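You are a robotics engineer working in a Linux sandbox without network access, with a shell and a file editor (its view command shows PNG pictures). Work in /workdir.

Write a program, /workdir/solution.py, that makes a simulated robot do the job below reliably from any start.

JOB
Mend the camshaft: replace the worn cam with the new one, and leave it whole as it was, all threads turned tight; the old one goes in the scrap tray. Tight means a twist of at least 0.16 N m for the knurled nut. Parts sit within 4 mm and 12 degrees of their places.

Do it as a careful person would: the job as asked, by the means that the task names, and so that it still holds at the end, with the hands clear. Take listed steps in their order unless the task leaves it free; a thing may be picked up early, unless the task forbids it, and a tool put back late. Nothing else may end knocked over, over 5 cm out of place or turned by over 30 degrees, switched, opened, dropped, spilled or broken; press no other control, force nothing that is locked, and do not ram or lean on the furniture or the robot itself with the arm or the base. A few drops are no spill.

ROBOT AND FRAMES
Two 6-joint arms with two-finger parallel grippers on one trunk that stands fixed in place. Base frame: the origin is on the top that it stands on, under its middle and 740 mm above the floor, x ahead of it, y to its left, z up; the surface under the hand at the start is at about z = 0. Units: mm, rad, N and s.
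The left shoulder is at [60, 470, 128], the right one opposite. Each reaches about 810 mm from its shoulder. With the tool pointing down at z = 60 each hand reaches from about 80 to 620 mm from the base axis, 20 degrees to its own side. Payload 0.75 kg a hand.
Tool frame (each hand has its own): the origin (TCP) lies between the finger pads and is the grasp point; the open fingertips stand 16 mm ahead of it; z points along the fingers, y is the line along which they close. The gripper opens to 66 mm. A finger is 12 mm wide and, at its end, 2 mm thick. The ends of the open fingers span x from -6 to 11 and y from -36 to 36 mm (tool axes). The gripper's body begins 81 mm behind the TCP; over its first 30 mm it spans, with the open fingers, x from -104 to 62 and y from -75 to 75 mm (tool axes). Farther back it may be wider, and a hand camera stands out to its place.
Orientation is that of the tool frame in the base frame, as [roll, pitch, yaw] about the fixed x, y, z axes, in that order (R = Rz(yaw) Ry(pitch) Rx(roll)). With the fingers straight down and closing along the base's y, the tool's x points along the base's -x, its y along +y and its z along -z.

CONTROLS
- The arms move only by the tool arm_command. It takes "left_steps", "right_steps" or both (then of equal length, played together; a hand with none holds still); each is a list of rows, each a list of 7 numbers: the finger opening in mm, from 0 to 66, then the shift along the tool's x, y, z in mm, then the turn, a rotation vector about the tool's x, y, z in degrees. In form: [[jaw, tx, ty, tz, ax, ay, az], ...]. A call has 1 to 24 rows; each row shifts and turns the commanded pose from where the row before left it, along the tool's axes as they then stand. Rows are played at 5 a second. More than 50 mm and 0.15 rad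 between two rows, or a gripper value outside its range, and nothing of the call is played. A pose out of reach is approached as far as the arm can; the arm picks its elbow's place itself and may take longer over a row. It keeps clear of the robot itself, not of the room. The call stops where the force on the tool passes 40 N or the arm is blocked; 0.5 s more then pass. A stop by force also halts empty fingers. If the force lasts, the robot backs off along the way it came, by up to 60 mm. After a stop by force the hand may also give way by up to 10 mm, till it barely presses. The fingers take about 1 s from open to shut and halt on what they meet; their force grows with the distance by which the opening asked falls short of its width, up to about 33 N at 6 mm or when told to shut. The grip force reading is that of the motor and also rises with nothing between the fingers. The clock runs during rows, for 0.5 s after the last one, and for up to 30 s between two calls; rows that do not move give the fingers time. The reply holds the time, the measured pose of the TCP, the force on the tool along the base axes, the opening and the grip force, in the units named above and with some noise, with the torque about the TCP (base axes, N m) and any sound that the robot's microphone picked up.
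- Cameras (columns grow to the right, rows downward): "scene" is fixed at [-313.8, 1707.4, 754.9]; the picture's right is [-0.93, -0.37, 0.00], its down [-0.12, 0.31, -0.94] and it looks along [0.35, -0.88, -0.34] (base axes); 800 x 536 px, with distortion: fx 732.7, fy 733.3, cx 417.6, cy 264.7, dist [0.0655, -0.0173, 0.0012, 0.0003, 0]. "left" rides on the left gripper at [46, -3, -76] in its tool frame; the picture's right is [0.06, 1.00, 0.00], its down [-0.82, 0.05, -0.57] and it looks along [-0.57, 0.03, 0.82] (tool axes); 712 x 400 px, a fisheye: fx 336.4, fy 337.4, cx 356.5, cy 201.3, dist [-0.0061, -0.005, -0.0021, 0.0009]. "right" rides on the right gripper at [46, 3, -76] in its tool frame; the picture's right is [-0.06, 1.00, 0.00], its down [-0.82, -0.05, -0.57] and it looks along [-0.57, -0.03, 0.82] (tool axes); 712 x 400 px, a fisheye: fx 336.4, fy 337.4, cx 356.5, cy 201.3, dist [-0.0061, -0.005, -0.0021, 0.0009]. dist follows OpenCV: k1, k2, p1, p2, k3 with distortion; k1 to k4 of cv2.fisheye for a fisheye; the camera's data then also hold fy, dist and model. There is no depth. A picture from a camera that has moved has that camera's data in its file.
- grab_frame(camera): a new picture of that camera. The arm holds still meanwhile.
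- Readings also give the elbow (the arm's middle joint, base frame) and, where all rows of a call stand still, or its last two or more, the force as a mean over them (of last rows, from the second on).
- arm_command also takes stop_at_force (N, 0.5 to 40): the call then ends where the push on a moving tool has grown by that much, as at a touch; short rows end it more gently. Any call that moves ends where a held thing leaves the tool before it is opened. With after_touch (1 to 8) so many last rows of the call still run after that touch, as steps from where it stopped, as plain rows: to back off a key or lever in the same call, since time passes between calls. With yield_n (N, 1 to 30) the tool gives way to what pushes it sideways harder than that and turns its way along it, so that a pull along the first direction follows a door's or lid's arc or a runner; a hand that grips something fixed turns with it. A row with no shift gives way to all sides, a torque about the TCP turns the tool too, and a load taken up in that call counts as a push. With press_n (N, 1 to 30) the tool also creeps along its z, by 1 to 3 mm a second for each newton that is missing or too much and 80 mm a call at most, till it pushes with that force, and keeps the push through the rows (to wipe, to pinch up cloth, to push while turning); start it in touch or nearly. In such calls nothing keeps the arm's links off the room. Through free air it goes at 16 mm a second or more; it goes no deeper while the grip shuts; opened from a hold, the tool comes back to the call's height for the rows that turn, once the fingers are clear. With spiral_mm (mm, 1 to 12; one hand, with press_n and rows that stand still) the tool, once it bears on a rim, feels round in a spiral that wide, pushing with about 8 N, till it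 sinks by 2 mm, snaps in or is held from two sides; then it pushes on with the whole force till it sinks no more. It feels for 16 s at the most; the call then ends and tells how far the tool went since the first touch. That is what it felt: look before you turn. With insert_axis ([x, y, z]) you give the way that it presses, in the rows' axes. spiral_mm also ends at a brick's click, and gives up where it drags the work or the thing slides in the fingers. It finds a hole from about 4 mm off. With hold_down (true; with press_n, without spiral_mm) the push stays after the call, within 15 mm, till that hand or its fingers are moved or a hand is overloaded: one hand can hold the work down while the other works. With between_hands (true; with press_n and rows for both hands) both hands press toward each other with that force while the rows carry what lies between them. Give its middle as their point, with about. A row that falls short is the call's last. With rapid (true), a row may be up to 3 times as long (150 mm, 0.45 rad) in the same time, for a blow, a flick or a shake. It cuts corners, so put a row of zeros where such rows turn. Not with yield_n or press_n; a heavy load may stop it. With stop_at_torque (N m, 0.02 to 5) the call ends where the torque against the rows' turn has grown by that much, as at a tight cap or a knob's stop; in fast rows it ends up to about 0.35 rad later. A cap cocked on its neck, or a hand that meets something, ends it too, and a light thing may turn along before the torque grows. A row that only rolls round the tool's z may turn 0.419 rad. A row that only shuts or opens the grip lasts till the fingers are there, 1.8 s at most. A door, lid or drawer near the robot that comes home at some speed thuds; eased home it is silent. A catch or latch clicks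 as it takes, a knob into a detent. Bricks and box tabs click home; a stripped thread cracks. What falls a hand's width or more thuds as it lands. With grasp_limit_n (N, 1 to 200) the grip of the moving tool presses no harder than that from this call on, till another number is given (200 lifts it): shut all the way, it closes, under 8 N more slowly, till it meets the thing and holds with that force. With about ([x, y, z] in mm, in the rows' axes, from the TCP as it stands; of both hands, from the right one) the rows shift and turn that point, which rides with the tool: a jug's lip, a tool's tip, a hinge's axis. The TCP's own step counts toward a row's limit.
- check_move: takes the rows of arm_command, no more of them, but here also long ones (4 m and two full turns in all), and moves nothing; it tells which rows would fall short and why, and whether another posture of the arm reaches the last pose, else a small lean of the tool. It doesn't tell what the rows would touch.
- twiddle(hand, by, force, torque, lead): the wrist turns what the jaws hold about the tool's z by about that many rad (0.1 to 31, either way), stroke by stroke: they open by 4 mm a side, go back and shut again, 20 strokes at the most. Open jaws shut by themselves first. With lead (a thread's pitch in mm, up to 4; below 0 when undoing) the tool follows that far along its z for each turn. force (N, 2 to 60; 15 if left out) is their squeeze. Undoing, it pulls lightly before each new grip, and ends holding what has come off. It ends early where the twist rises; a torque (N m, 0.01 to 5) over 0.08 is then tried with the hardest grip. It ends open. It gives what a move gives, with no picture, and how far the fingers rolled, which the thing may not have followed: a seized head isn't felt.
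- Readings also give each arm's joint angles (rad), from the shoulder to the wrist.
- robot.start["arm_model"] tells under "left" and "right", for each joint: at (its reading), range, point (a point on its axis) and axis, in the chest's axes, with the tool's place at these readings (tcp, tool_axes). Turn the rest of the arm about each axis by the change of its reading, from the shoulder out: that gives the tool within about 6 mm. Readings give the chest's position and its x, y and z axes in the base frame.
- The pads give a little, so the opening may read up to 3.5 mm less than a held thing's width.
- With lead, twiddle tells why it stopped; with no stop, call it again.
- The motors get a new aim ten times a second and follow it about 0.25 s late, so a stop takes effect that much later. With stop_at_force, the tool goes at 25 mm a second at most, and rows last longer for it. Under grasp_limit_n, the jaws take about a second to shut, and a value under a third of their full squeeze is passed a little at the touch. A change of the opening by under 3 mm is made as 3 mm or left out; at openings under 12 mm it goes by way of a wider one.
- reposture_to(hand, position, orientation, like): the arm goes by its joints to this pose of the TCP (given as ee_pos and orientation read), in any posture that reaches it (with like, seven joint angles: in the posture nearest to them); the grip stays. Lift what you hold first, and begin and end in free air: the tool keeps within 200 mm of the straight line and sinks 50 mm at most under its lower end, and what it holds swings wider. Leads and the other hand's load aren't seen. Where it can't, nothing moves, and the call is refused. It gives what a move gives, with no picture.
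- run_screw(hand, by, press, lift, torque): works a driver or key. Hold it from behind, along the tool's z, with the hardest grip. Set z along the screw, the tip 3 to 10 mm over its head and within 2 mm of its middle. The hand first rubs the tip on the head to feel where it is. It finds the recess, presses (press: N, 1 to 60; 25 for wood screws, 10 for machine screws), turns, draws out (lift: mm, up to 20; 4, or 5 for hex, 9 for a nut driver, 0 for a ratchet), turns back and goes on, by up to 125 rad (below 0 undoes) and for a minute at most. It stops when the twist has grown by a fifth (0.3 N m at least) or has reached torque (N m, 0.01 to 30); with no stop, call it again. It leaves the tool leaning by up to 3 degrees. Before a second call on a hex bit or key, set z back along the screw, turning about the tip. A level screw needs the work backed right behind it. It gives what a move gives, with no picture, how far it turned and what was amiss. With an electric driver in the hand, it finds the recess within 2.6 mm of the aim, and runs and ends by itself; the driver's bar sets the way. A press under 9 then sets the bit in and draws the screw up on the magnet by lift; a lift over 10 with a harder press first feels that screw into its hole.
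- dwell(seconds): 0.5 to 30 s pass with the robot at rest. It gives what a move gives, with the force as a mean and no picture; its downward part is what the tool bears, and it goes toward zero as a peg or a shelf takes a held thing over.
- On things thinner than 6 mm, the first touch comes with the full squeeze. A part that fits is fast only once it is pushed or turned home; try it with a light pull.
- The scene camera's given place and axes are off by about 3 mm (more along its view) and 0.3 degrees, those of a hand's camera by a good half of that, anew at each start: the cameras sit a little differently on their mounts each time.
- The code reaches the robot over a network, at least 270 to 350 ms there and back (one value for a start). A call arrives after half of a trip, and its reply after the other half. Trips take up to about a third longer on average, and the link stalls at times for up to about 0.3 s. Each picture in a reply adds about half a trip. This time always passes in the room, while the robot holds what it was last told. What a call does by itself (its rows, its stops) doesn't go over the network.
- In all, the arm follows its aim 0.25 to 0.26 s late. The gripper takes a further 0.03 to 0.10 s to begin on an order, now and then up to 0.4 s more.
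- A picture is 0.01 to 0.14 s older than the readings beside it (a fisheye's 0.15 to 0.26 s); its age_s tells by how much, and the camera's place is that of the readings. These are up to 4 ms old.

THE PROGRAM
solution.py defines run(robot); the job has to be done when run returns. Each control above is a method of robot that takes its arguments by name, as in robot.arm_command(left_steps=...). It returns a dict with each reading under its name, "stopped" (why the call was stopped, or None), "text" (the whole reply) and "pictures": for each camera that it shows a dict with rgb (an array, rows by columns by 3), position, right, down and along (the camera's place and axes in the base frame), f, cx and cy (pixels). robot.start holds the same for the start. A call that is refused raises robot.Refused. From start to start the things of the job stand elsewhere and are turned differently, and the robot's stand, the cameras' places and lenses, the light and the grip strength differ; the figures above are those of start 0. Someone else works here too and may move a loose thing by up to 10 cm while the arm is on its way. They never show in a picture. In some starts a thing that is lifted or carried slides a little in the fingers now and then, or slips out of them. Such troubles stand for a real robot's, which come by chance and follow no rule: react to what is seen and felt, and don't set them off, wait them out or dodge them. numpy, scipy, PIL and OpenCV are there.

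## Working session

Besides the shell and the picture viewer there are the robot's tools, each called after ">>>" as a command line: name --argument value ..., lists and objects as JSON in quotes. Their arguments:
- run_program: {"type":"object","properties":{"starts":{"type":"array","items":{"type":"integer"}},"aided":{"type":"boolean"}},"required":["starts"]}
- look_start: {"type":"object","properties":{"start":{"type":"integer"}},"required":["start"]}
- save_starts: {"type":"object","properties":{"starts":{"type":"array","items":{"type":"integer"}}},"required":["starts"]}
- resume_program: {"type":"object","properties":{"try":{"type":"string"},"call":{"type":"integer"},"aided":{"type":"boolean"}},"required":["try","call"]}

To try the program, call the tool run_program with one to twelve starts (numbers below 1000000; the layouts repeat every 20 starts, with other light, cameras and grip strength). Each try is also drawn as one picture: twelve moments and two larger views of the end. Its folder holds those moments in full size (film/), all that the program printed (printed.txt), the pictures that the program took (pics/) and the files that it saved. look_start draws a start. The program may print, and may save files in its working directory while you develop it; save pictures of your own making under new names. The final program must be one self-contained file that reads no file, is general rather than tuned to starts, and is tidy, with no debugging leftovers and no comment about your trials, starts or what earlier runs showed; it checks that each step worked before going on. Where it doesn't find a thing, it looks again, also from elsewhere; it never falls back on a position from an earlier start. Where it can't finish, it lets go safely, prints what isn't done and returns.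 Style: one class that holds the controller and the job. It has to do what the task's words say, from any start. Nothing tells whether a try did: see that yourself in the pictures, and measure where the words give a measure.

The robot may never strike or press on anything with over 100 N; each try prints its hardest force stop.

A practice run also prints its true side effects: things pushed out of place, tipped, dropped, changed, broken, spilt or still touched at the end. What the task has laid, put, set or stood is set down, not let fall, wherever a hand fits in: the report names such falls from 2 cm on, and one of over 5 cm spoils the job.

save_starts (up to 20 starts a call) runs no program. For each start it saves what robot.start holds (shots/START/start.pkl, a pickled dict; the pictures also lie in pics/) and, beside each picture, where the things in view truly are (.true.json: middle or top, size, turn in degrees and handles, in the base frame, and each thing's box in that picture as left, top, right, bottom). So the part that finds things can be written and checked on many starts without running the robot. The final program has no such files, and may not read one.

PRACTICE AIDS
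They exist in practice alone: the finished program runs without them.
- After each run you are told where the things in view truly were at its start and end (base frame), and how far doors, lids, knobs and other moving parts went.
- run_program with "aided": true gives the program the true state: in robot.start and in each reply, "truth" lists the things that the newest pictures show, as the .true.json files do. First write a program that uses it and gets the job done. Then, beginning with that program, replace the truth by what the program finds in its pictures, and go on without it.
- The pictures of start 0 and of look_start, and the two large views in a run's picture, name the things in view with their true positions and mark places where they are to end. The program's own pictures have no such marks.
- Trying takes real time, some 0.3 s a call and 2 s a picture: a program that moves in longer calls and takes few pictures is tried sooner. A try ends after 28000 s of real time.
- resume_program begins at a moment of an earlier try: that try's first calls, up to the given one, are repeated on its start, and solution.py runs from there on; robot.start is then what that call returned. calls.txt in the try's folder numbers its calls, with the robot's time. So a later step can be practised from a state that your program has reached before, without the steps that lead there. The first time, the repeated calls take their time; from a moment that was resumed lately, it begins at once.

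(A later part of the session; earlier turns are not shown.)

```bash
cd /workdir && cat p3_vision.py p4_shapes.py
```

```text
# ---------------------------------------------------------------- pictures

BLUR = 0.3
# How far edges are sought, in pixels, round by round.
SHARP, SOFT = (7, 4, 3, 2), (14, 10, 7, 6)


def ramp(value, none, full):
    return np.clip((value - none) / (full - none), 0, 1)


def table_colour(rgb):
    """The commonest tan of a picture: all other colours are judged against it, whatever the light."""
    pixels = cv2.blur(rgb, (5, 5))[::4, ::4].reshape(-1, 3)
    pixels = pixels[(pixels[:, 1] > 60) & (pixels.max(1) < 250)]
    tints = np.log((pixels[:, ::2] + 4) / (pixels[:, 1:2] + 4))
    counts, reds, blues = np.histogram2d(*tints.T, (40, 35), ((-0.1, 0.3), (-0.43, -0.08)))
    warm_enough = reds[:-1, None] - blues[None, :-1] > 0.1
    peak = np.unravel_index(np.argmax(ndimage.gaussian_filter(counts, 1.5) * warm_enough), counts.shape)
    tan = np.linalg.norm(tints - [reds[peak[0]], blues[peak[1]]], axis=1) < 0.05
    return np.median(pixels[tan], axis=0) if tan.any() else np.array([150.0, 142, 117])


def shades_of(tone):
    """For each colour that matters, how much each pixel looks like it (0 to 1)."""
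    r, g, b = cv2.split(cv2.GaussianBlur(tone, (0, 0), 0.8))
    red, warm, light = np.log(r / g), np.log(r / b), (r + g + b) / 3
    tan = ramp(abs(red), 0.12, 0.06) * ramp(warm, -0.17, -0.07) * ramp(warm, 0.28, 0.14)
    plain = ramp(warm, -0.07, -0.17) * ramp(warm, -0.75, -0.55) * ramp(abs(red + 0.08), 0.3, 0.18)
    dark = ramp(light, 0.55, 0.35) * ramp(abs(red), 0.5, 0.3) * ramp(warm, 0.5, 0.25)
    return dict(
        table=tan * ramp(light, 0.3, 0.45), grey=plain * ramp(light, 0.35, 0.55), white=plain * ramp(light, 0.95, 1.35),
        dark=dark, steel=np.maximum(plain, dark), light=3 * np.log(np.minimum(np.minimum(r, g), b)),
        red=ramp(red, 0.25, 0.5) * ramp(np.log(g / b), 0.4, 0.2), green=ramp(red, -0.25, -0.5) * ramp(np.log(g / b), -0.2, -0.05),
        golden=ramp(np.log(g / b), 0.12, 0.4) * ramp(red, -0.25, -0.1))


def project(view, points):
    """Pixels of points that are given in the camera's frame."""
    off = np.hypot(points[..., 0], points[..., 1]) + 1e-9
    angle = np.minimum(np.arctan2(off, points[..., 2]), 1.5)
    bent = angle * np.polyval([*view.dist[::-1], 1], angle * angle)
    return points[..., :2] * (bent / off)[..., None] * view.focus + view.centre


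def sample(image, pixels, outside=0):
    grid = pixels.reshape(-1, pixels.shape[-2], 2).astype(np.float32)
    values = [cv2.remap(image, grid[first:first + 30000], None, cv2.INTER_LINEAR, borderValue=(outside,) * 4)
              for first in range(0, len(grid), 30000)]
    return np.concatenate(values).reshape(pixels.shape[:-1] + image.shape[2:])


def cover(view, corners, margin=3):
    """Mark what a convex body, given by its corners in the camera's frame, hides."""
    mask = np.zeros(view.clear.shape, np.uint8)
    for low, high in zip(*[np.linspace(*corners, 7)[first:first + 6] for first in (0, 1)]):
        pixels = project(view, np.vstack([low, high, (low + np.roll(low, 1, 0)) / 2, (high + np.roll(high, 1, 0)) / 2]))
        cv2.fillConvexPoly(mask, cv2.convexHull(pixels.round().astype(np.int32)), 1)
    view.clear[cv2.dilate(mask, np.ones((2 * margin + 1,) * 2)) > 0] = 0


def unmasked(view):
    return Record(**{**vars(view), "clear": np.ones_like(view.clear)})


def make_view(picture, tool, width):
    """A picture made ready for the searches. `tool` is the tool's pose in the camera's frame."""
    rgb = picture["rgb"].astype(np.float32)
    tone = ((rgb + 8) / (table_colour(rgb) + 8)).astype(np.float32)
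    view = Record(tone=tone, shades=shades_of(tone), focus=np.array([picture["f"], picture["fy"]]),
                  centre=np.array([picture["cx"], picture["cy"]]), dist=np.array(picture["dist"]))
    rows, columns = np.indices(rgb.shape[:2])
    view.clear = (np.hypot(columns - view.centre[0], rows - view.centre[1]) < 1.03 * view.focus[0]).astype(np.float32)
    for side in (-1, 1):
        cover(view, carry(tool, (FINGER + [0, width / 2, 0]) * [1, side, 1]))
    return view


def support(view, patches, pose, trials):
    """How well the picture bears out a thing's coloured patches, for trial steps away from a pose (camera frame)."""
    turns = pose[:3, :3] @ Rotation.from_rotvec(trials[:, 3:]).as_matrix()
    shifts = carry(pose, trials[:, :3])
    total = np.zeros(len(trials))
    for points, shade, weight in patches:
        if len(points):
            pixels = project(view, points @ turns.transpose(0, 2, 1) + shifts[:, None])
            likeness = 0.3 + (view.shades[shade] - 0.3) * view.clear
            total += weight * sample(likeness, pixels, 0.3).mean(1)
    return total / sum(max(weight, 0) for _, _, weight in patches)


def shifts(extent, spacing, turns=(0.0,)):
    """Trial steps over a level square, each with these turns about the upright."""
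    line = np.arange(-extent, extent + 0.01, spacing)
    x, y, turn = (values.ravel() for values in np.meshgrid(line, line, turns))
    return np.c_[x, y, np.zeros((len(x), 3)), turn]


def guesses(view, world, thing, middle, extent, count=5):
    """The likeliest poses of a thing that stands level within `extent` of a pose, with their scores, the best first.

    `world` is the frame of that pose as seen from the camera.
    """
    round_patches, turned_patches = thing.patches(None)
    spacing = thing.radius / 6
    trials, found = shifts(extent, spacing), []
    scores = support(view, round_patches, world @ middle, trials) - 3e-4 * np.hypot(*trials[:, :2].T)
    for _ in range(count):
        step = trials[np.argmax(scores)]
        scores[np.hypot(*(trials - step)[:, :2].T) < thing.radius] = -np.inf
        place, near = stepped(middle, step), shifts(spacing, spacing / 2, thing.turns)
        fits = support(view, round_patches + turned_patches, world @ place, near)
        found.append((fits.max(), stepped(place, near[np.argmax(fits)])))
    return found


def home_in(view, patches, pose, spread):
    """The step from a pose at which the patches fit best, by rounds of trials drawn from its covariance."""
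    draw, mean, scatter = np.random.default_rng(0), np.zeros(6), spread
    stiffness = np.linalg.inv(spread)
    for _ in range(7):
        trials = draw.multivariate_normal(mean, scatter, 400, method="eigh")
        score = support(view, patches, pose, trials) - 0.004 * ((trials @ stiffness) * trials).sum(1)
        best = trials[np.argsort(-score)[:40]]
        mean, scatter = best.mean(0), 1.3 * np.cov(best.T) + 0.002 * spread
    return mean


def edge_offsets(view, pixels, normals, shade, reach):
    """How far along its outward normal each edge point is seen (nan: not at all).

    The shade is the one inside the edge; "any" takes every change of colour, and None means a thin dark line.
    """
    along = np.arange(-reach - 4, reach + 4.1, 0.5)
    lines = pixels[:, None] + normals[:, None] * along[:, None]
    beside = normals[:, None, ::-1] * [1, -1]
    tone = np.mean([sample(view.tone, lines + side * beside) for side in (-1, 0, 1)], axis=0)
    likeness = sample(view.shades.get(shade, view.shades["light"]), lines)
    inner, outer = np.roll(likeness, 5, 1), np.roll(likeness, -5, 1)
    if shade:
        slope = np.linalg.norm(ndimage.gaussian_filter1d(tone, 1.5, axis=1, order=1), axis=2)
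        strength = slope if shade == "any" else slope * ramp(inner - outer, 0.1, 0.35)
    else:
        dip = ndimage.gaussian_filter1d(tone.mean(2), 1.5, axis=1, order=2)
        strength = 2 * dip * ramp(np.minimum(inner, outer) - likeness, 0.05, 0.2)
    peak = np.argmax((strength * (1 - 0.5 * (along / (reach + 4)) ** 2))[:, 8:-8], axis=1) + 8
    rows = np.arange(len(peak))
    before, top, after = (strength[rows, peak + shift] for shift in (-1, 0, 1))
    offset = along[peak] + 0.25 * (before - after) / np.minimum(before - 2 * top + after, -1e-6)
    found = (top > 0.012) & (top >= np.maximum(before, after)) & (sample(view.clear, lines)[rows, peak] > 0.99)
    return np.where(found, offset, np.nan)


def fit_edges(view, outline, pose, spread, step=None, reaches=SHARP):
    """Fit a thing's edges to the picture.

    `outline(eye)` lists the edges that show from a place in the thing's frame. `pose` (camera frame) and its covariance
    `spread` tell what is known before. Blur shifts each kind of edge a little, and that is fitted along with the pose.
    """
    step = np.zeros(6) if step is None else step.copy()
    nudges = np.diag([0.1] * 3 + [1e-3] * 3)
    for reach in reaches:
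        now = stepped(pose, step)
        edges = outline(invert(now)[:3, 3])
        slopes, offsets = [np.zeros((0, 6 + len(edges)))], [np.zeros(0)]
        for (points, tangents, outward, shade), kind in zip(edges, np.eye(len(edges))):
            if not len(points):
                continue
            pixels = project(view, carry(now, points))
            normals = (project(view, carry(now, points + 0.1 * tangents)) - pixels)[:, ::-1] * [1, -1]
            normals *= np.sign(((project(view, carry(now, points + 0.1 * outward)) - pixels) * normals).sum(1))[:, None]
            normals /= np.linalg.norm(normals, axis=1)[:, None] + 1e-12
            shown = (sample(view.clear, pixels + 3 * normals) > 0.99) & (sample(view.clear, pixels - 3 * normals) > 0.99)
            moves = [((project(view, carry(stepped(pose, step + nudge), points)) - pixels) * normals).sum(1) / nudge.sum()
                     for nudge in nudges]
            slopes.append(np.c_[np.transpose(moves), np.tile(kind * bool(shade), (len(points), 1))][shown])
            offsets.append(edge_offsets(view, pixels, normals, shade, reach)[shown])
        slopes, offsets = np.vstack(slopes), np.concatenate(offsets)
        sought, found = len(offsets), np.isfinite(offsets)
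        slopes, offsets, change = slopes[found], offsets[found], np.zeros(slopes.shape[1])
        stiffness = np.eye(len(change)) / BLUR ** 2
        stiffness[:6, :6] = np.linalg.inv(spread)
        for scale in np.geomspace(reach, reach / 5, 8):
            weights = 1 / (1 + ((offsets - slopes @ change) / scale) ** 2) ** 2 / 0.6 ** 2
            knowledge = slopes.T @ (slopes * weights[:, None])
            change = np.linalg.solve(knowledge + stiffness, slopes.T @ (weights * offsets) - stiffness[:, :6] @ step)
        step += change[:6]
    knowledge = knowledge[:6, :6] - knowledge[:6, 6:] @ np.linalg.solve((knowledge + stiffness)[6:, 6:], knowledge[6:, :6])
    good = int((abs(offsets - slopes @ change) < 0.4 * reaches[-1]).sum())
    return Record(pose=stepped(pose, step), step=step, knowledge=knowledge, good=good, share=good / max(sought, 1))


def fit_thing(view, thing, pose, spread, starts=()):
    """Fit a thing near a pose (camera frame): by its colours if the pose is rough, then by its edges.

    `starts` are further steps from which to try the edges.
    """
    rough = np.sqrt(np.trace(spread[:3, :3])) > 2
    step = home_in(view, sum(thing.patches(invert(pose)[:3, 3]), []), pose, spread) if rough else np.zeros(6)
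    fits = [fit_edges(view, thing.outline, pose, spread, start, thing.reaches) for start in (step, *starts)]
    fit = max(fits, key=lambda fit: fit.good)
    fit.sure = fit.share > 0.6 and fit.good > thing.least_edges
    return fit
# ---------------------------------------------------------------- what the things look like

UP = np.array([0.0, 0, 1])
# One finger from its tip back, y counted outward from the pad (tool frame).
FINGER = np.array([[[-1.6, 0, 16], [8.4, 0, 16], [8.4, 2, 16], [-1.6, 2, 16]],
                   [[-19, 0, -76], [28, 0, -76], [28, 55, -76], [-19, 55, -76]]], float)
# The housing's frame stands on the table under the shaft, with x toward the column of switches.
DIAL_RADIUS, DIAL_HEIGHT = 58.0, 50.5
FLANGE = ((-62.0, -85, 0), (86.0, 85, 5))
BODY = ((-62.0, -64, 5), (84, 64, 50))
SWITCHES = ((52.0, -16, 50), (79, 16, 158))
PLATE = ((80.0, -21.8, 50), (84.0, 21.8, 158))
STACK = ((-25.0, -25, 60), (25, 25, 172))
TRAY = ((-64.0, -54, 0), (64, 54, 35))
TRAY_FLOOR = 4.0
TRAY_WALLS = [((-65, -55, 0), (-59, 55, 35)), ((59, -55, 0), (65, 55, 35)),
              ((-65, -55, 0), (65, -49, 35)), ((-65, 49, 0), (65, 55, 35))]
# The robot's own post, in the base frame.
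POST = [((-42, -42, 0), (42, 42, 50)), ((-32, -28, 0), (28, 28, 120)),
        ((-55, -16, 0), (6, 16, 200)), ((-130, -16, 0), (-20, 16, 420))]
HEX_TOP, NUT_SEAT, NUT_START, STUD_TOP, PITCH = 156.0, 156.0, 164.0, 171.4, 1.25


def ring(radius, height, count=24):
    angles = np.linspace(0, 2 * np.pi, count, endpoint=False)
    return np.c_[radius * np.cos(angles), radius * np.sin(angles), np.full(count, float(height))]


def polygon(corners, height, spacing):
    """Points along the sides of a level polygon, and their outward directions. The corners go anticlockwise."""
    points, normals = [], []
    for first, second in zip(corners, np.roll(corners, -1, 0)):
        side = np.append(second - first, 0)
        count = max(int(np.linalg.norm(side) / spacing) - 1, 1)
        points += [np.append(first, height) + side * share for share in np.arange(1, count + 1) / (count + 1)]
        normals += [np.cross(side, UP) / np.linalg.norm(side)] * count
    return np.array(points), np.array(normals)


def rectangle(box, height, margin=0.0, spacing=8.0):
    (x0, y0, _), (x1, y1, _) = np.add(box, [[-margin], [margin]])
    return polygon(np.array([[x0, y0], [x1, y0], [x1, y1], [x0, y1]]), height, spacing)


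def unhidden(eye, points, boxes, margin=1.5):
    """Which points can be seen from the eye past these boxes."""
    free = np.ones(len(points), bool)
    rays = eye - points + 1e-9
    for low, high in boxes:
        first, second = (np.subtract(low, margin) - points) / rays, (np.add(high, margin) - points) / rays
        free &= np.maximum(first, second).min(1) < np.maximum(np.minimum(first, second).max(1), 0)
    return free


def edge(points, outward, shade, shown=slice(None), tangents=None):
    tangents = np.cross(UP, outward) if tangents is None else tangents
    return points[shown], tangents[shown], outward[shown], shade


def silhouette(eye, points, outward, bottom, top):
    """Lift the points of an upright body's footprint to the height at which the eye sees its outline."""
    facing = ((eye - points) * outward).sum(1) > 0
    return np.c_[points[:, :2], np.where(facing == (eye[2] > top), bottom, top)]


def housing_outline(eye):
    tall = [STACK, SWITCHES, PLATE]
    rim = ring(DIAL_RADIUS, DIAL_HEIGHT, 90)
    spokes = np.vstack([ring(radius, DIAL_HEIGHT, 6) for radius in np.arange(26, 37, 2)])
    across = np.cross(UP, spokes) / np.hypot(*spokes[:, :2].T)[:, None]
    flange, flange_out = rectangle(FLANGE, 0, spacing=6)
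    flange = silhouette(eye, flange, flange_out, 0, FLANGE[1][2])
    plate, plate_out = rectangle(PLATE, PLATE[1][2], spacing=2)
    far = (((eye - plate) * plate_out).sum(1) < 0) & (plate_out[:, 0] > -0.5)
    stud = ring(3.08, STUD_TOP, 14)
    return [edge(rim, ring(1, 0, 90), "light", unhidden(eye, rim, tall)),
            edge(spokes, across, None, unhidden(eye, spokes, tall)),
            edge(flange, flange_out, "grey", unhidden(eye, flange, tall + [BODY]) & (flange_out[:, 1] != 0)),
            edge(plate, plate_out, "grey", far & unhidden(eye, plate, [STACK])),
            edge(stud, ring(1, 0, 14), "grey", np.full(14, np.hypot(*eye[:2]) < 0.7 * (eye[2] - STUD_TOP)))]


def housing_patches(eye):
    """Coloured patches of the assembled unit: those that are round about the shaft, and the others."""
    tall = [STACK, SWITCHES, PLATE]
    around = np.vstack([rectangle(FLANGE, 0, margin, 22)[0] for margin in (7, 22)])
    column = np.vstack([rectangle(SWITCHES, height, -8, 6)[0] + [3, 0, 0] for height in (110, 158)])
    patches = [(np.vstack([ring(43, DIAL_HEIGHT, 16), ring(55, DIAL_HEIGHT)]), "white", 3, tall),
               (ring(63, DIAL_HEIGHT), "white", -1, tall), (ring(63, DIAL_HEIGHT), "grey", 1, tall),
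               (np.vstack([ring(13, 173, 10), ring(20, 154, 12)]), "golden", 2, []),
               (rectangle(FLANGE, 5, -6, 22)[0], "grey", 2, tall), (around, "table", 2, tall + [BODY]),
               (column, "dark", 1, [STACK])]
    patches = [(points if eye is None else points[unhidden(eye, points, boxes, 0)], shade, weight)
               for points, shade, weight, boxes in patches]
    return patches[:4], patches[4:]


def tray_patches(eye):
    inside, around = rectangle(TRAY, 18, -10, 14)[0], rectangle(TRAY, 18, 20, 14)[0]
    return ([(np.vstack([ring(20, 18, 6), ring(45, 18, 14)]), "steel", 2), (ring(105, 18), "table", 1)],
            [(inside, "steel", 2), (inside, "dark", 1), (around, "table", 2)])


def tray_outline(eye):
    rim, out = rectangle(TRAY, 0, spacing=4)
    off_the_corners = (TRAY[1][:2] - abs(rim[:, :2])).max(1) > 12
    return [edge(silhouette(eye, rim, out, 0, TRAY[1][2]), out, "steel", off_the_corners)]


def make_housing():
    return Record(name="camshaft unit", kind="unit", outline=housing_outline, patches=housing_patches, radius=DIAL_RADIUS,
                  turns=np.radians(np.arange(-60, 61, 6)), reaches=SHARP, least_edges=45, place=np.eye(4),
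                  boxes=[FLANGE, BODY, SWITCHES, PLATE, STACK])


def make_tray():
    return Record(name="scrap tray", kind="tray", outline=tray_outline, patches=tray_patches, radius=TRAY[1][0],
                  turns=np.radians(np.arange(-90, 90, 6)), reaches=SOFT, least_edges=48, place=None, boxes=TRAY_WALLS)


def make_part(name, shade, radius, height, seat, outline, turned_patches=(), neck=0.0):
    """A part of the stack. Its frame lies in the middle of its underside."""
    face = np.vstack([ring(radius - 2.5, height, 20), ring(11.5, height, 10)])

    def patches(eye):
        around = ring(radius + 8, height / 2)
        if eye is not None:
            around = silhouette(eye, ring(radius + 3, 0), ring(1, 0), neck, height)
        return [(face, shade, 2), (around[3:-2] if turned_patches else around, shade, -2)], list(turned_patches)

    return Record(name=name, kind=shade, radius=radius, height=height, seat=seat, place=seat, lobed=False, outline=outline,
                  patches=patches, turns=(0.0,), reaches=SHARP, least_edges=30,
                  grips=grips_at(np.radians(np.arange(0, 360, 30)), neck),
                  boxes=[((-radius, -radius, 0), (radius, radius, height))])


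def grips_at(turns, neck=0.0):
    """The tool's poses, in a part's frame, for holding it at these turns."""
    return np.array([pointing_down((0, 0, TIP + neck + 1.5), turn) @ rigid((-PAD_MIDDLE, 0, 0)) for turn in turns])


def make_nut():
    def outline(eye):
        return [edge(silhouette(eye, ring(16.9, 0, 72), ring(1, 0, 72), 3.2, 16.5), ring(1, 0, 72), "any"),
                edge(ring(5.2, 17, 20), -ring(1, 0, 20), "any")]

    return make_part("nut", "golden", 17, 17, upright(0, 0, NUT_SEAT), outline, neck=3)


def make_spacer(name, seat):
    """A spacer's sides mirror whatever is round it, so only the edges of its face count."""
    def outline(eye):
        return [edge(ring(15.65, 10, 60), ring(1, 0, 60), "any"), edge(ring(8.8, 10, 30), -ring(1, 0, 30), "any")]

    return make_part(name, "steel", 16, 10, upright(0, 0, seat), outline)


def make_cam(name, shade, seat, dial):
    """A cam whose lobe, along its x, belongs at this angle on the dial."""
    corners = ring(1, 0, 72)[:, :2] * np.interp(abs(wrap(np.arange(72) * np.pi / 36)), np.radians([20, 35]), [31, 23])[:, None]
    rim, out = polygon(corners, 0, 9)
    bore, bore_out = polygon(ring(8.5, 0, 6)[:, :2], 11, 1.5)
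    arrow, arrow_out = polygon(np.array([[29, 0], [12.8, 6], [12.8, -6]]), 11, 1.7)

    def outline(eye):
        side_hidden = ((eye - rim) * out).sum(1) < 0
        return [edge(silhouette(eye, rim, out, 0, 11), out, shade, side_hidden | (np.linalg.norm(eye) > 230)),
                edge(bore, -bore_out, shade, ((eye - bore) * bore_out).sum(1) > 0), edge(arrow, -arrow_out, shade)]

    lobe = np.array([[x, y, 11] for x in (23, 27) for y in (-9, -5.5, 5.5, 9)], float)
    mark = np.array([[15.5, -2.5, 11], [15.5, 2.5, 11], [19, 0, 11], [22, 0, 11]])
    cam = make_part(name, shade, 23, 11, upright(0, 0, seat, np.radians(180 + dial)), outline, [(lobe, shade, 1), (mark, shade, -1)])
    cam.lobed, cam.turns, cam.boxes = True, np.radians(np.arange(0, 360, 6)), [((-23, -23, 0), (31, 23, 11))]
    cam.grips = grips_at(np.radians([0, 30, -30, 180, 150, -150]))
    return cam


def shaft_grips(part, place):
    """The grips that keep the fingers off the switches with the part at this place on the shaft, the handiest first."""
    along = (place @ part.grips)[:, 0, 0]
    order = np.argsort(along)
    return part.grips[order[abs(along[order]) > abs(along).max() - 0.05] if part.lobed else order]


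def on_shaft(part):
    return part.place is not None and np.hypot(*part.place[:2, 3]) < 10


def finger_outline(eye):
    """The tips of the open fingers and the flanks next to them (tool frame)."""
    back, edges = np.linspace(2, 22, 11)[:, None], []
    far, near, outer = FINGER[0, :3] + [0, OPEN / 2, 0]
    for side in ([1, 1, 1], [1, -1, 1]):
        for points, outward in ((np.linspace(far, near, 10)[1:-1], [0, -1, 0]),
                                (far + back * [-0.18, 0, -1], [-1, -1, 0]), (outer + back * [0.17, 0.5, -1], [1, 0, 0])):
            edges.append(edge(points * side, np.tile(outward, (len(points), 1)) * side, "dark",
                              tangents=np.gradient(points, axis=0) * side))
    return edges


def hand_points(width):
    """Points on the underside of a hand that is open this wide (tool frame)."""
    fingers = [(x * (1 + back / 45), side * (width / 2 + 3 + 0.55 * back), TIP - back)
               for back in (0, 12, 24, 36, 52, 70) for x in (-6, 11) for side in (-1, 1)]
    body = [(x, y, -72) for x in np.linspace(-106, 68, 8) for y in np.linspace(-77, 77, 7)]
    return np.array([(0, 0, TIP + 2)] + fingers + body)


def gap_to_box(points, box):
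    return np.linalg.norm(np.maximum(np.maximum(box[0] - points, points - box[1]), 0), axis=-1)
```

```bash
cd /workdir && cat p5_ctrl.py p6_see.py
```

```text
# ---------------------------------------------------------------- the job

# Where a hand looks over the table from and where it waits: x, y (to the hand's own side) and z in the base frame.
LOOKOUTS = ((120, 330, 320), (260, 250, 320), (180, 120, 310), (380, 170, 310), (20, 200, 310))
REST = (260, 470, 330)
# The map of the table: the size of a cell, and how far it reaches from the shaft.
CELL, MAP_REACH = 5.0, 600.0
TALL = 270.0
# A part's underside is free of the shaft at this height.
ABOVE_STUD = 190.0
# How far the wrist turns the nut with one grip.
STROKE = 5.6
# The twist at which the nut has come down on the stack, and the twist to tighten it to (N m).
SNUG, TIGHT = 0.14, 0.32


class Stuck(Exception):
    """The job cannot go on."""


class Dropped(Exception):
    """A part has left the fingers."""


class CamshaftRepair:
    def __init__(self, robot):
        self.robot = robot
        self.left, self.right = self.describe("left", 1), self.describe("right", -1)
        self.take_in(robot.start)
        self.housing, self.tray = make_housing(), make_tray()
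        self.nut = make_nut()
        self.upper_parts = [make_cam("yellow cam", "golden", 143, dial=60), make_spacer("upper spacer", 133),
                            make_cam("green cam", "green", 122.4, dial=300), make_spacer("lower spacer", 112.2)]
        self.worn, self.new = (make_cam(name, "red", 101.4, dial=120) for name in ("worn cam", "new cam"))
        self.new.place = None
        self.post = Record(kind="post", radius=42, boxes=POST, place=None)
        self.things = [self.housing, self.post, self.tray, self.nut, *self.upper_parts, self.worn, self.new]
        self.table = Record(place=np.eye(4), bare=None, room=None)
        self.busy = None

    # ------------------------------------------------------------ moving

    def describe(self, hand, side):
        start = self.robot.start
        model = start["arm_model"][hand]
        chest = rigid(start["chest position"])
        limits = np.array(model["range"])
        real = limits[:, 1] > limits[:, 0]
        axes, points = np.array(model["axis"])[real], carry(chest, model["point"])[real]
        limits = limits[real] + [0.08, -0.08]
        limits[2, 0] = 0.4
        picture = start["pictures"][hand]
        camera = framed(picture["position"], [picture["right"], picture["down"], picture["along"]])
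        return Record(
            hand=hand, side=side, real=real, limits=limits, rest=np.array(model["at"])[real], points=points,
            shoulder=points[1], axes=axes / np.linalg.norm(axes, axis=1)[:, None],
            tool=chest @ framed(model["tcp"], model["tool_axes"]), mount=invert(self.read_pose(start, hand)) @ camera,
            prior=np.zeros(len(SPREAD)), prior_covariance=np.diag(SPREAD ** 2), sightings=[],
            errors=np.zeros(len(SPREAD)), covariance=np.diag(SPREAD ** 2),
            sag=SAG.copy(), friction=FRICTION.copy(), aim=None, jaw=OPEN, load=None, grip=None)

    @staticmethod
    def read_pose(reply, hand):
        return rigid(reply[hand + "_ee_pos"], Rotation.from_euler("xyz", reply[hand + "_orientation"]).as_rotvec())

    def take_in(self, reply):
        self.reply = reply
        for arm in (self.left, self.right):
            rough = np.array(reply[arm.hand + "_joint angles"])[arm.real]
            fine = inverse(arm, self.read_pose(reply, arm.hand), rough)
            arm.joints = rough if fine is None else fine
            arm.width = reply[arm.hand + "_width"]

    @staticmethod
    def where(arm):
        return tool_pose(arm, arm.joints)

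    def anchor(self, arm):
        """Make the commanded pose, from which all rows count, a known one."""
        aim = forward(arm, arm.joints + arm.sag * burden(arm, arm.joints))
        like = np.zeros(len(arm.real))
        like[arm.real] = arm.joints
        self.take_in(self.robot.reposture_to(
            hand=arm.hand, position=aim[:3, 3].tolist(),
            orientation=Rotation.from_matrix(aim[:3, :3]).as_euler("xyz").tolist(), like=like.tolist()))
        arm.aim = aim

    def command(self, arm, steps, **options):
        """Play steps (shift and rotation vector in the tool's axes). Tells whether they ran to their end."""
        for first in range(0, len(steps), 24):
            batch = steps[first:first + 24]
            rows = [[float(arm.jaw), *map(float, step[:3]), *map(float, np.degrees(step[3:]))] for step in batch]
            self.take_in(self.robot.arm_command(**{arm.hand + "_steps": rows}, **options))
            for step in batch:
                arm.aim = arm.aim @ rigid(step[:3], step[3:])
            cut_short = self.reply["stopped"] or any("out of reach" in key for key in self.reply)
            if cut_short or "press_n" in options:
                self.anchor(arm)
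            if arm.load and arm.width < 2 * arm.load.radius - 12:
                arm.load.place, arm.load = levelled(self.where(arm) @ arm.grip), None
                raise Dropped
            if cut_short:
                return False
        return True

    def follow(self, arm, path, free=True):
        """Run through joint readings, aiming beyond each by the joints' sag and friction.

        What a hand misses by in free air corrects the figures for these.
        """
        steps, start, aim = [], arm.joints, arm.aim
        joints, slip = start, np.zeros(6)
        for after in path:
            slip = np.clip(slip + (after - joints) / REVERSAL, -1, 1)
            goal = forward(arm, after + (arm.sag + arm.friction * slip) * burden(arm, after))
            for parts in range(int(max(np.linalg.norm(between(aim, goal).reshape(2, 3), axis=1) / [48, 0.145])) + 1, 0, -1):
                steps.append(between(aim, goal) / parts)
                aim = aim @ rigid(steps[-1][:3], steps[-1][3:])
            joints = after
        done = self.command(arm, steps)
        if done and free:
            miss = np.clip(joints - arm.joints, -0.015, 0.015) * (abs(joints - start) > 0.015)
            arm.sag += 0.15 * miss
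            arm.friction = np.clip(arm.friction + 0.15 * miss * slip, FRICTION / 2, FRICTION * 2)
        return done

    def swing(self, arm, joints):
        """Go by the joints to these readings."""
        trace = [forward(arm, q) for q in np.linspace(arm.joints, joints, 7)]
        size = sum(np.linalg.norm(between(*pair).reshape(2, 3), axis=1) for pair in zip(trace, trace[1:]))
        return self.follow(arm, [arm.joints + part * (joints - arm.joints) for part in eased(max(size / [42, 0.135]))])

    def slide(self, arm, goal, speed=60.0, free=True):
        """Go along a straight line to a true pose nearby; the speed is in mm/s."""
        here = self.where(arm)
        way = between(here, goal)
        path = [arm.joints]
        for part in eased(max(np.linalg.norm(way.reshape(2, 3), axis=1) / [speed / 5, 0.1])):
            path.append(joints_for(arm, here @ rigid(way[:3] * part, way[3:] * part), path[-1] + arm.errors[ZEROS]))
            if path[-1] is None:
                raise Stuck("a place is out of the arm's reach")
        return self.follow(arm, path[1:], free)

    def set_jaw(self, arm, opening):
        arm.jaw = min(opening, OPEN)
        self.command(arm, [np.zeros(6)])

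    def cells_at(self, points):
        return (carry(invert(self.table.place), points)[..., :2] + MAP_REACH) / CELL

    def clearance(self, poses, width=OPEN, but=None):
        """For each pose of a hand, how far it stays from everything that stands on the table."""
        poses = np.reshape(poses, (-1, 4, 4))
        points = hand_points(width) @ poses[:, :3, :3].transpose(0, 2, 1) + poses[:, None, :3, 3]
        room = ndimage.map_coordinates(self.table.room, np.moveaxis(self.cells_at(points), -1, 0), order=1)
        gaps = [np.hypot(room, np.maximum(points[..., 2] - TALL, 0))]
        for thing in self.things:
            if thing.place is not None and thing is not but and thing.place[2, 3] < STACK[0][2]:
                local = carry(invert(thing.place), points)
                gaps += [gap_to_box(local, box) for box in thing.boxes]
        return np.min(gaps, axis=(0, 2))

    def route(self, arm, goal):
        """Joint readings along a swing to above the goal, no higher and no less direct than it takes to clear everything."""
        here, best = self.where(arm), (-np.inf, None)
        for inward, height in itertools.product((0, 0.2, 0.4), (0, 70, 120, 170, 215, 250, 300, 330)):
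            stops = [reaching(arm, raised(pose, max(height - pose[2, 3], 0))) for pose in (here, goal)]
            if height <= here[2, 3] + 5:
                stops[0] = arm.joints
            if inward and stops[0] is not None and stops[1] is not None:
                middle = tool_pose(arm, np.mean(stops, axis=0))
                stops.insert(1, reaching(arm, upright(*(-inward * outward(arm, middle[:3, 3]))) @ middle))
            if any(stop is None for stop in stops):
                continue
            path = np.array([tool_pose(arm, joints) for leg in zip(stops, stops[1:]) for joints in np.linspace(*leg, 25)])
            gap = min(self.clearance(path).min(), path[:, 2, 3].min() - TIP - 15)
            if gap > best[0] + 3:
                best = gap, stops
            if gap > 14:
                break
        if best[1] is None:
            raise Stuck("a place is out of the arm's reach")
        return best[1]

    def travel(self, arm, goal):
        """Take a hand to a pose in free air, with the other hand out of its way."""
        if self.busy not in (None, arm):
            self.retire(self.busy)
        self.busy = arm
        for _ in range(3):
            start, *stops = self.route(arm, goal)
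            bottom = reaching(arm, goal)
            if ((start is arm.joints or self.slide(arm, tool_pose(arm, start), 150)) and all(self.swing(arm, stop) for stop in stops)
                    and (np.allclose(stops[-1], bottom) or self.slide(arm, tool_pose(arm, bottom), 150))):
                return
        raise Stuck(f"something is in the way of the {arm.hand} arm")

    @staticmethod
    def station(arm, place, yaw):
        """The true pose of a hand at one of its lookouts or at rest."""
        return base_pose(arm) @ pointing_down(np.multiply(place, (1, arm.side, 1)), yaw * arm.side)

    def retire(self, arm):
        self.travel(arm, self.station(arm, REST, -0.5))
        self.busy = None
    # ------------------------------------------------------------ seeing

    def look(self, arm):
        picture = self.robot.grab_frame(camera=arm.hand)["pictures"][arm.hand]
        tool = invert(mount_pose(arm, arm.errors))
        view = make_view(picture, tool, arm.width)
        given = framed(picture["position"], [picture["right"], picture["down"], picture["along"]])
        joints = inverse(arm, given @ invert(arm.mount), arm.joints)
        view.arm, view.joints = arm, arm.joints if joints is None else joints
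        if arm.load:
            self.sight_load(view)
            reach = arm.load.boxes[0][1][0] + 1
            cover(view, carry(tool @ arm.grip, [ring(reach, 0), ring(reach, arm.load.height)]))
        return view

    @staticmethod
    def world_in(view):
        return invert(camera_pose(view.arm, view.joints))

    @staticmethod
    def sight_fingers(view):
        """Learn from the open fingers how the camera sits on the hand."""
        fit = fit_edges(unmasked(view), finger_outline, *expect(view.arm), reaches=(14, 8, 4, 2))
        if fit.share > 0.7:
            calibrate(view.arm, fit)

    def sight_housing(self, view):
        """Learn from the housing where the hand truly is. Tells whether it was seen."""
        fit = fit_thing(view, self.housing, *expect(view.arm, view.joints))
        if fit.sure:
            calibrate(view.arm, fit, view.joints)
        return fit.sure

    def discover_housing(self, views, yaw):
        """Search views for the housing, with nothing known but perhaps its yaw. Tells whether two of them agree on it."""
        arm, finds = views[0].arm, []
        before = arm.sightings, arm.errors.copy(), arm.covariance
        for view in views:
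            for _, guess in guesses(view, self.world_in(view) @ base_pose(arm), self.housing, upright(280, 0), 280, 3):
                for turn in heading(guess) + np.array([0, 0.7, -0.7]) if yaw is None else [yaw]:
                    assume_housing(arm, *guess[:2, 3], turn)
                    fit = fit_thing(view, self.housing, *expect(arm, view.joints))
                    finds.append((fit.good * fit.sure, view, arm.errors[HOUSING].copy()))
        _, clearest, assumed = max(finds, key=lambda find: find[0])
        assume_housing(arm, *assumed)
        if sum(self.sight_housing(view) for view in sorted(views, key=lambda view: view is not clearest)) > 1:
            return True
        arm.sightings, arm.errors, arm.covariance = before
        return False

    def sight_load(self, view):
        """Learn how the held part sits in the fingers."""
        arm = view.arm
        mount = mount_pose(arm, arm.errors)
        square = OVERTURNED @ levelled(OVERTURNED @ arm.grip)
        axes = np.kron(np.eye(2), square[:3, :3])
        spread = axes.T @ np.diag([3, 1.5, 2.5, 0.01, 0.04, 0.1]) ** 2 @ axes
        starts = [axes[0] * shift for shift in (0, -3, 3, -6, 6)]
        fit = fit_thing(unmasked(view), arm.load, invert(mount) @ square, spread, starts)
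        view.shows_load = fit.share > 0.45
        if view.shows_load:
            arm.grip = mount @ fit.pose

    def sight(self, views, thing, near, extent):
        """Search views for a loose thing within so far of a place, and note where it is. Tells whether it was seen."""
        fits = []
        twins = [other for other in self.things if other is not thing and other.kind == thing.kind and other.place is not None]
        for view in views:
            world = self.world_in(view)
            likely = [guess for score, guess in guesses(view, world, thing, levelled(near), extent) if score > 0.35]
            for guess in likely + [levelled(near)]:
                fit = fit_thing(view, thing, world @ guess, np.diag([4, 4, 3, 0.01, 0.01, 0.15]) ** 2, [np.zeros(6)])
                fit.place = levelled(invert(world) @ fit.pose)
                if fit.sure and all(np.linalg.norm((fit.place - twin.place)[:3, 3]) > 15 for twin in twins):
                    fits.append(fit)
        if fits:
            thing.place = max(fits, key=lambda fit: fit.good * fit.share).place
        return bool(fits)

    def sight_anywhere(self, views, thing):
        return self.sight(views, thing, base_pose(self.left) @ upright(220, 0), 420)

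    @staticmethod
    def viewpoint(place, yaw, back, height, aside=0.0):
        """A pose from which the hand's camera looks down on a place."""
        return pointing_down((*place[:2, 3], height), yaw) @ rigid((back, aside, 0))

    def survey(self, arm, yaw=None):
        """Find the housing with this hand and look at it from several sides. Gives the views that were taken."""
        views = []
        for lookout in LOOKOUTS:
            self.swing(arm, reaching(arm, self.station(arm, lookout, -np.pi / 2)))
            if not views:
                self.sight_fingers(self.look(arm))
            views.append(self.look(arm))
            if len(views) > 2 and self.discover_housing(views, yaw):
                break
        else:
            raise Stuck("the camshaft unit was not found")
        for turn, back in ((0, 40), (1.5, 40), (-1.5, 40)) if arm is self.left else ((0.5, 150), (-0.5, 150)):
            joints = reaching(arm, self.viewpoint(np.eye(4), bearing(arm, np.zeros(3)) + turn, back, 290))
            if joints is not None and self.swing(arm, joints):
                views.append(self.look(arm))
                self.sight_housing(views[-1])
        return views

    def map_table(self, views):
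        """Note how far each spot lies from anything but bare table, and from anything large, which may be tall."""
        line = np.arange(-MAP_REACH, MAP_REACH + 1, CELL)
        cells = np.stack([*np.meshgrid(line, line, indexing="ij"), np.zeros((len(line),) * 2)], -1)
        bare = np.zeros(cells.shape[:2], bool)
        for view in views:
            world = self.world_in(view)
            steep = np.linalg.norm(cells - invert(world)[:3, 3], axis=2) < 2.2 * invert(world)[2, 3]
            bare |= steep & (sample(view.shades["table"] * view.clear, project(view, carry(world, cells))) > 0.6)
        bare = ndimage.binary_closing(ndimage.binary_opening(bare))
        unknown = ~bare
        self.post.place = base_pose(self.left)
        for thing, box in ((self.housing, FLANGE), (self.post, POST[0]), (self.tray, TRAY), (self.new, self.new.boxes[0])):
            if thing.place is not None:
                unknown &= gap_to_box(carry(invert(thing.place), cells), box) > 15
        large = ndimage.distance_transform_edt(unknown) >= 7
        self.table.bare = ndimage.distance_transform_edt(bare) * CELL
        self.table.room = np.maximum(ndimage.distance_transform_edt(~large) - 7, 0) * CELL

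    def shift_frame(self, shift):
        """The frame has moved with the housing: give all that has stayed behind its place in the new frame."""
        for thing in (*self.things, self.table):
            if thing is self.table or thing.place is not None and not on_shaft(thing):
                thing.place = shift @ thing.place
        x, y, yaw = self.right.errors[HOUSING]
        housing = upright(x, y, 0, yaw) @ invert(shift)
        assume_housing(self.right, *housing[:2, 3], heading(housing))

    def get_bearings(self):
        views = []
        for arm in (self.right, self.left):
            self.anchor(arm)
            self.swing(arm, reaching(arm, self.station(arm, REST, -0.5)))
        views += self.survey(self.right)
        self.swing(self.right, reaching(self.right, self.station(self.right, REST, -0.5)))
        views += self.survey(self.left, self.right.errors[HOUSING][2])
        self.busy = self.left
        missing = [thing for thing in (self.tray, self.new) if not self.sight_anywhere(views, thing)]
        self.map_table(views)
        for thing in missing:
            self.search(thing)
            self.map_table(views)
```

```bash
cd /workdir && cat p7_hand.py p8_shaft.py
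```

```text
    # ------------------------------------------------------------ loose parts

    def search(self, thing):
        """Look for a loose thing round its last place, then all over the table."""
        arms, looks, last = [self.right, self.left], [], thing.place
        if last is not None:
            last = upright(*last[:2, 3])
            arms.sort(key=lambda arm: np.linalg.norm(outward(arm, last[:3, 3])))
            # What a hand holds fills the middle of its picture.
            sides = [(10, 170), (10, -170)] if arms[0].load else [(70, 0)]
            looks = [(arms[0], self.viewpoint(last, bearing(arms[0], last[:3, 3]) + turn, back, 230, aside))
                     for turn in (0, 1, -1, 2, -2) for back, aside in sides]
        looks += [(arm, self.station(arm, lookout, yaw)) for yaw in (-1.2, -2.6) for arm in arms for lookout in LOOKOUTS]
        for arm, pose in looks:
            if reaching(arm, pose, 0.3) is not None and self.clearance(pose)[0] > 10:
                self.travel(arm, pose)
                views = [self.look(arm)]
                if last is not None and self.sight(views, thing, last, 140):
                    return
                if (last is None or thing is not self.tray) and self.sight_anywhere(views, thing):
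                    return
        raise Stuck(f"the {thing.name} cannot be found")

    def best_grip(self, arm, part, grips):
        """The grip that leaves the hand the most room where the part lies, or None if none can be had."""
        poses = part.place @ grips
        gaps = self.clearance(poses, but=part)
        for index in np.argsort(wrist_turn(arm, poses) - np.minimum(gaps, 25)):
            if gaps[index] > 5 and can_work_at(arm, poses[index]):
                return grips[index]
        return None

    def choose_spot(self, arm, taker=None, grip=None):
        """A free place for the held part; if a taker is named, one where that hand can get it by this grip."""
        part, uses = arm.load, [(arm, invert(arm.grip))] + ([(taker, grip)] if taker else [])
        free = np.argwhere(self.table.bare[::3, ::3, None] > 45) * 3 * CELL - [MAP_REACH, MAP_REACH, 0]
        spots = carry(self.table.place, free)[:, :2]
        for hand, _ in uses:
            spots = spots[abs(np.linalg.norm(outward(hand, spots), axis=1) - 390) < 185]
        for thing in self.things:
            if thing.place is not None:
                spots = spots[np.linalg.norm(spots - thing.place[:2, 3], axis=1) > thing.radius + 60]
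        remote = np.linalg.norm(spots + 0.4 * outward(self.left, np.zeros(3)), axis=1)
        nearest = np.argsort(remote)[:300]
        places = np.array([upright(*spot, 0, yaw) for spot in spots[nearest] for yaw in np.radians(np.arange(0, 360, 30))])
        if len(places):
            gaps = np.min([self.clearance(places @ grip) for _, grip in uses], axis=0)
            cost = 0.05 * remote[nearest].repeat(12) + sum(wrist_turn(hand, places @ grip) for hand, grip in uses)
            for index in np.argsort(cost - np.minimum(gaps, 30)):
                if gaps[index] > 8 and all(can_work_at(hand, places[index] @ grip) for hand, grip in uses):
                    return places[index]
        raise Stuck(f"there is no free place for the {part.name}")

    def shut_on(self, arm, part):
        """Shut the fingers. Tells whether what they find is as wide as this part."""
        self.set_jaw(arm, 0)
        return abs(arm.width - (2 * part.radius - 1.6)) < 3

    def grasp(self, arm, part, grip):
        if not self.shut_on(arm, part):
            self.set_jaw(arm, OPEN)
            return False
        arm.load, arm.grip, part.place = part, invert(grip if part.lobed else part.grips[0]), None
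        return True

    def release(self, arm):
        part, arm.load = arm.load, None
        part.place = levelled(self.where(arm) @ arm.grip)
        self.set_jaw(arm, 2 * part.radius + 12)

    def move_load(self, arm, place, height, speed=60.0, free=True):
        """Take the held part straight to a height over a place. Gives by how much it has stayed above that."""
        self.slide(arm, raised(place, height - place[2, 3]) @ invert(arm.grip), speed, free)
        return (self.where(arm) @ arm.grip)[2, 3] - height

    def pick(self, arm, part, grip):
        """Pick a part up if it still lies where it was seen last. Tells whether the hand has it."""
        arm.jaw, planned = OPEN, part.place @ grip
        self.travel(arm, raised(planned, 80) @ rigid((20, 0, 0)))
        if not self.sight([self.look(arm)], part, part.place, 30):
            self.search(part)
            return False
        goal = part.place @ grip
        if (np.linalg.norm(between(planned, goal).reshape(2, 3), axis=1) > [10, 0.2]).any():
            return False
        self.slide(arm, raised(goal, part.height + 8), 120)
        self.slide(arm, goal, 50)
        held = self.where(arm)[2, 3] < goal[2, 3] + 5 and self.grasp(arm, part, grip)
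        self.slide(arm, raised(goal, 40))
        return held

    def lay(self, arm, place):
        """Lower the held part onto a place and let go. If it meets something on the way, it is lifted again."""
        lowest = place[2, 3] + max(TIP - invert(arm.grip)[2, 3], 0)
        self.move_load(arm, place, lowest + 12, 120)
        rests = self.move_load(arm, place, lowest - 1, 40, False) < 7
        if rests:
            self.release(arm)
        self.slide(arm, raised(self.where(arm), 45), 100)
        return rests

    def set_down(self, arm, taker=None, grip=None):
        """Put the held part on a free spot of the table."""
        for _ in range(5):
            place = self.choose_spot(arm, taker, grip)
            self.travel(arm, raised(place, 100) @ invert(arm.grip))
            view = self.look(arm)
            pixels = project(view, carry(self.world_in(view) @ place, np.vstack([ring(r, 0) for r in (8, 20, 32, 40)])))
            covered = sample(((view.shades["table"] < 0.3) * view.clear).astype(np.float32), pixels).mean()
            if covered < 0.1 and self.lay(arm, place):
                return
            row, column = self.cells_at(place[:3, 3]).astype(int)
            self.table.bare[max(row - 10, 0):row + 11, max(column - 10, 0):column + 11] = 0
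        raise Stuck(f"the {arm.load.name} could not be set down")

    def fetch(self, arm, part, grips):
        """Get a loose part into a hand by one of these grips. If it lies badly for that, it is shifted first."""
        for _ in range(8):
            options = [(arm, self.best_grip(arm, part, grips))]
            options += [(hand, self.best_grip(hand, part, part.grips)) for hand in (self.left, self.right)]
            for count, (hand, grip) in enumerate(options):
                if grip is not None:
                    break
            else:
                raise Stuck(f"neither hand can get at the {part.name}")
            if self.pick(hand, part, grip):
                if count == 0:
                    return
                self.set_down(hand, arm, grips[0])
        raise Stuck(f"the {part.name} could not be picked up")

    def put_in_tray(self, arm):
        for _ in range(4):
            self.search(self.tray)
            places = np.array([upright(*self.tray.place[:2, 3], TRAY_FLOOR, yaw) for yaw in np.radians(np.arange(0, 360, 10))])
            poses = places @ invert(arm.grip)
            order = np.argsort(wrist_turn(arm, poses) - self.clearance(poses, 2 * arm.load.radius + 12))
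            index = next((index for index in order if can_work_at(arm, poses[index])), None)
            if index is None:
                raise Stuck("the scrap tray is out of reach")
            self.travel(arm, raised(poses[index], 70))
            if self.lay(arm, places[index]):
                return
        raise Stuck("the worn cam could not be put in the scrap tray")

    # ------------------------------------------------------------ the shaft

    def face_shaft(self, pose):
        """Take the left hand to a pose over the shaft and make sure of the housing's place from there. Gives the view."""
        arm = self.left
        for shift, leeway in (((0, 0, 0), 0.04), ((25, 0, -20), 0.3), ((0, 30, -20), 1), ((0, -30, -20), 1)) * 2:
            self.travel(arm, pose @ rigid(shift))
            view, before = self.look(arm), arm.errors
            loosen(arm, leeway)
            seen = self.sight_housing(view)
            if not seen and shift[1] < 0:
                self.travel(arm, self.station(arm, LOOKOUTS[0], -np.pi / 2))
                self.survey(arm)
            self.shift_frame(levelled(self.where(arm) @ invert(tool_pose(arm, arm.joints, before))))
            if seen:
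                return view
        raise Stuck("the camshaft unit cannot be made out")

    def reach_down_shaft(self, part):
        """Bring the open fingers round the topmost part. Gives the grip."""
        arm, place = self.left, upright(0, 0, part.place[2, 3], heading(part.place))
        grip = shaft_grips(part, place)[0]
        arm.jaw, above = OPEN, raised(place @ grip, ABOVE_STUD - place[2, 3])
        self.face_shaft(raised(above, 10) @ rigid((25, 0, 0)))
        self.slide(arm, above)
        # Round a spacer the fingers open so little that they cannot get beside the cam under it.
        arm.jaw = min(2 * part.radius + (20 if part.lobed else 10), OPEN)
        self.slide(arm, raised(place @ grip, 14), 100)
        self.slide(arm, place @ grip, 40, False)
        return grip

    def leave_shaft(self):
        here = self.where(self.left)
        self.slide(self.left, raised(here, ABOVE_STUD + TIP - here[2, 3]), 100)

    def take_off(self, part):
        arm = self.left
        if part is self.nut:
            return self.undo_nut()
        for _ in range(4):
            place = part.place
            if self.grasp(arm, part, self.reach_down_shaft(part)):
                if self.move_load(arm, upright(0, 0, 0, heading(place)), ABOVE_STUD, 50, False) > -10:
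                    return
                self.release(arm)
            self.leave_shaft()
        raise Stuck(f"the {part.name} does not come off the shaft")

    def thread_on(self, place, rim):
        """Lower the held part past a rim, feeling for the hole if it meets that rim. Tells whether it got past."""
        def past():
            return (self.where(self.left) @ self.left.grip)[2, 3] < rim - 3

        if not past():
            self.move_load(self.left, place, rim - 8, 25, False)
        if not past():
            self.command(self.left, [np.zeros(6)] * 3, press_n=6, spiral_mm=5)
        return past()

    def put_on(self, part):
        """Put the held part on the shaft: a cam or spacer on its seat, the nut on the start of its thread."""
        arm, seat = self.left, part.seat[2, 3]
        for twist in (0, 0, 0.06, -0.06, 0.12, -0.12):
            place = part.seat @ upright(0, 0, 0, twist)
            self.face_shaft(raised(place, ABOVE_STUD - 5 - seat) @ invert(arm.grip))
            self.move_load(arm, place, STUD_TOP + 4)
            seated = self.thread_on(place, STUD_TOP)
            if part is not self.nut:
                seated = seated and self.thread_on(place, HEX_TOP) and self.move_load(arm, place, seat - 1, 40, False) < 5
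            if seated:
                self.release(arm)
                part.place = part.seat if part is not self.nut else upright(0, 0, NUT_START)
                return
            self.move_load(arm, place, ABOVE_STUD, 50, False)
        raise Stuck(f"the {part.name} does not go onto the shaft")

    # ------------------------------------------------------------ the nut

    def roll(self, reading, pace=0.41, sink=0.0, **options):
        """Turn the left hand, by so much a row, till the wrist has this reading: if shut, about the middle of its pads."""
        angle, pivot = reading - self.left.joints[5], 0 if self.left.jaw else PAD_MIDDLE
        rows = max(int(np.ceil(abs(angle) / pace)), 1)
        turned = rigid((pivot, 0, sink / rows), (0, 0, -angle / rows)) @ rigid((-pivot, 0, 0))
        return self.command(self.left, [between(np.eye(4), turned)] * rows, **options)

    def regrip_nut(self, reading):
        """Let go of the nut, wind the wrist to this reading and grip the nut again."""
        arm, nut = self.left, self.nut
        for _ in range(3):
            self.set_jaw(arm, 2 * nut.radius + 14)
            self.roll(reading)
            here = self.where(arm)
            goal = upright(0, 0, nut.place[2, 3], heading(here) + np.pi) @ nut.grips[0]
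            miss = between(here, goal)
            if np.hypot(*miss[:2]) > 1 or abs(miss[2]) > 1.5:
                self.slide(arm, goal, 20)
            if self.shut_on(arm, nut):
                return
        raise Stuck("the nut could not be gripped")

    def wind_nut(self, reading, **options):
        """Turn the gripped nut, and keep count of its height. Tells whether it turned freely all the way."""
        before = self.left.joints[5]
        free = self.roll(reading, **options)
        height = self.nut.place[2, 3] + PITCH * (self.left.joints[5] - before) / (2 * np.pi)
        self.nut.place = upright(0, 0, np.clip(height, NUT_SEAT, NUT_START))
        return free

    def undo_nut(self):
        arm, nut = self.left, self.nut
        self.reach_down_shaft(nut)
        for _ in range(14):
            self.regrip_nut(-STROKE / 2)
            self.wind_nut(STROKE / 2)
            if nut.place[2, 3] >= NUT_START:
                here = self.where(arm)
                self.slide(arm, raised(here, 10), 30, False)
                if self.where(arm)[2, 3] > here[2, 3] + 4.5:
                    arm.load, arm.grip, nut.place = nut, invert(nut.grips[0]), None
                    self.slide(arm, raised(here, ABOVE_STUD - NUT_START))
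                    return
                self.slide(arm, here, 30, False)
        raise Stuck("the nut does not come off")

    def pull_tight(self):
        """Turn the snug nut on in small steps. Tells whether the twist became enough."""
        arm = self.left
        for _ in range(10):
            if arm.joints[5] < -STROKE / 2:
                break
            self.roll(arm.joints[5] - 0.05)
            if self.reply["left_torque"][2] >= TIGHT:
                return True
        return False

    def do_up_nut(self):
        """Run the nut down from the start of its thread and tighten it. Tells whether it got all the way down."""
        for _ in range(14):
            self.regrip_nut(STROKE / 2)
            near_the_stack = self.nut.place[2, 3] < NUT_SEAT + 2.6
            if not self.wind_nut(-STROKE / 2, pace=0.14 if near_the_stack else 0.41, sink=1.5, stop_at_torque=SNUG):
                if self.pull_tight():
                    self.set_jaw(self.left, OPEN)
                    return self.nut.place[2, 3] < NUT_SEAT + 1.6
        raise Stuck("the nut does not become tight")
```

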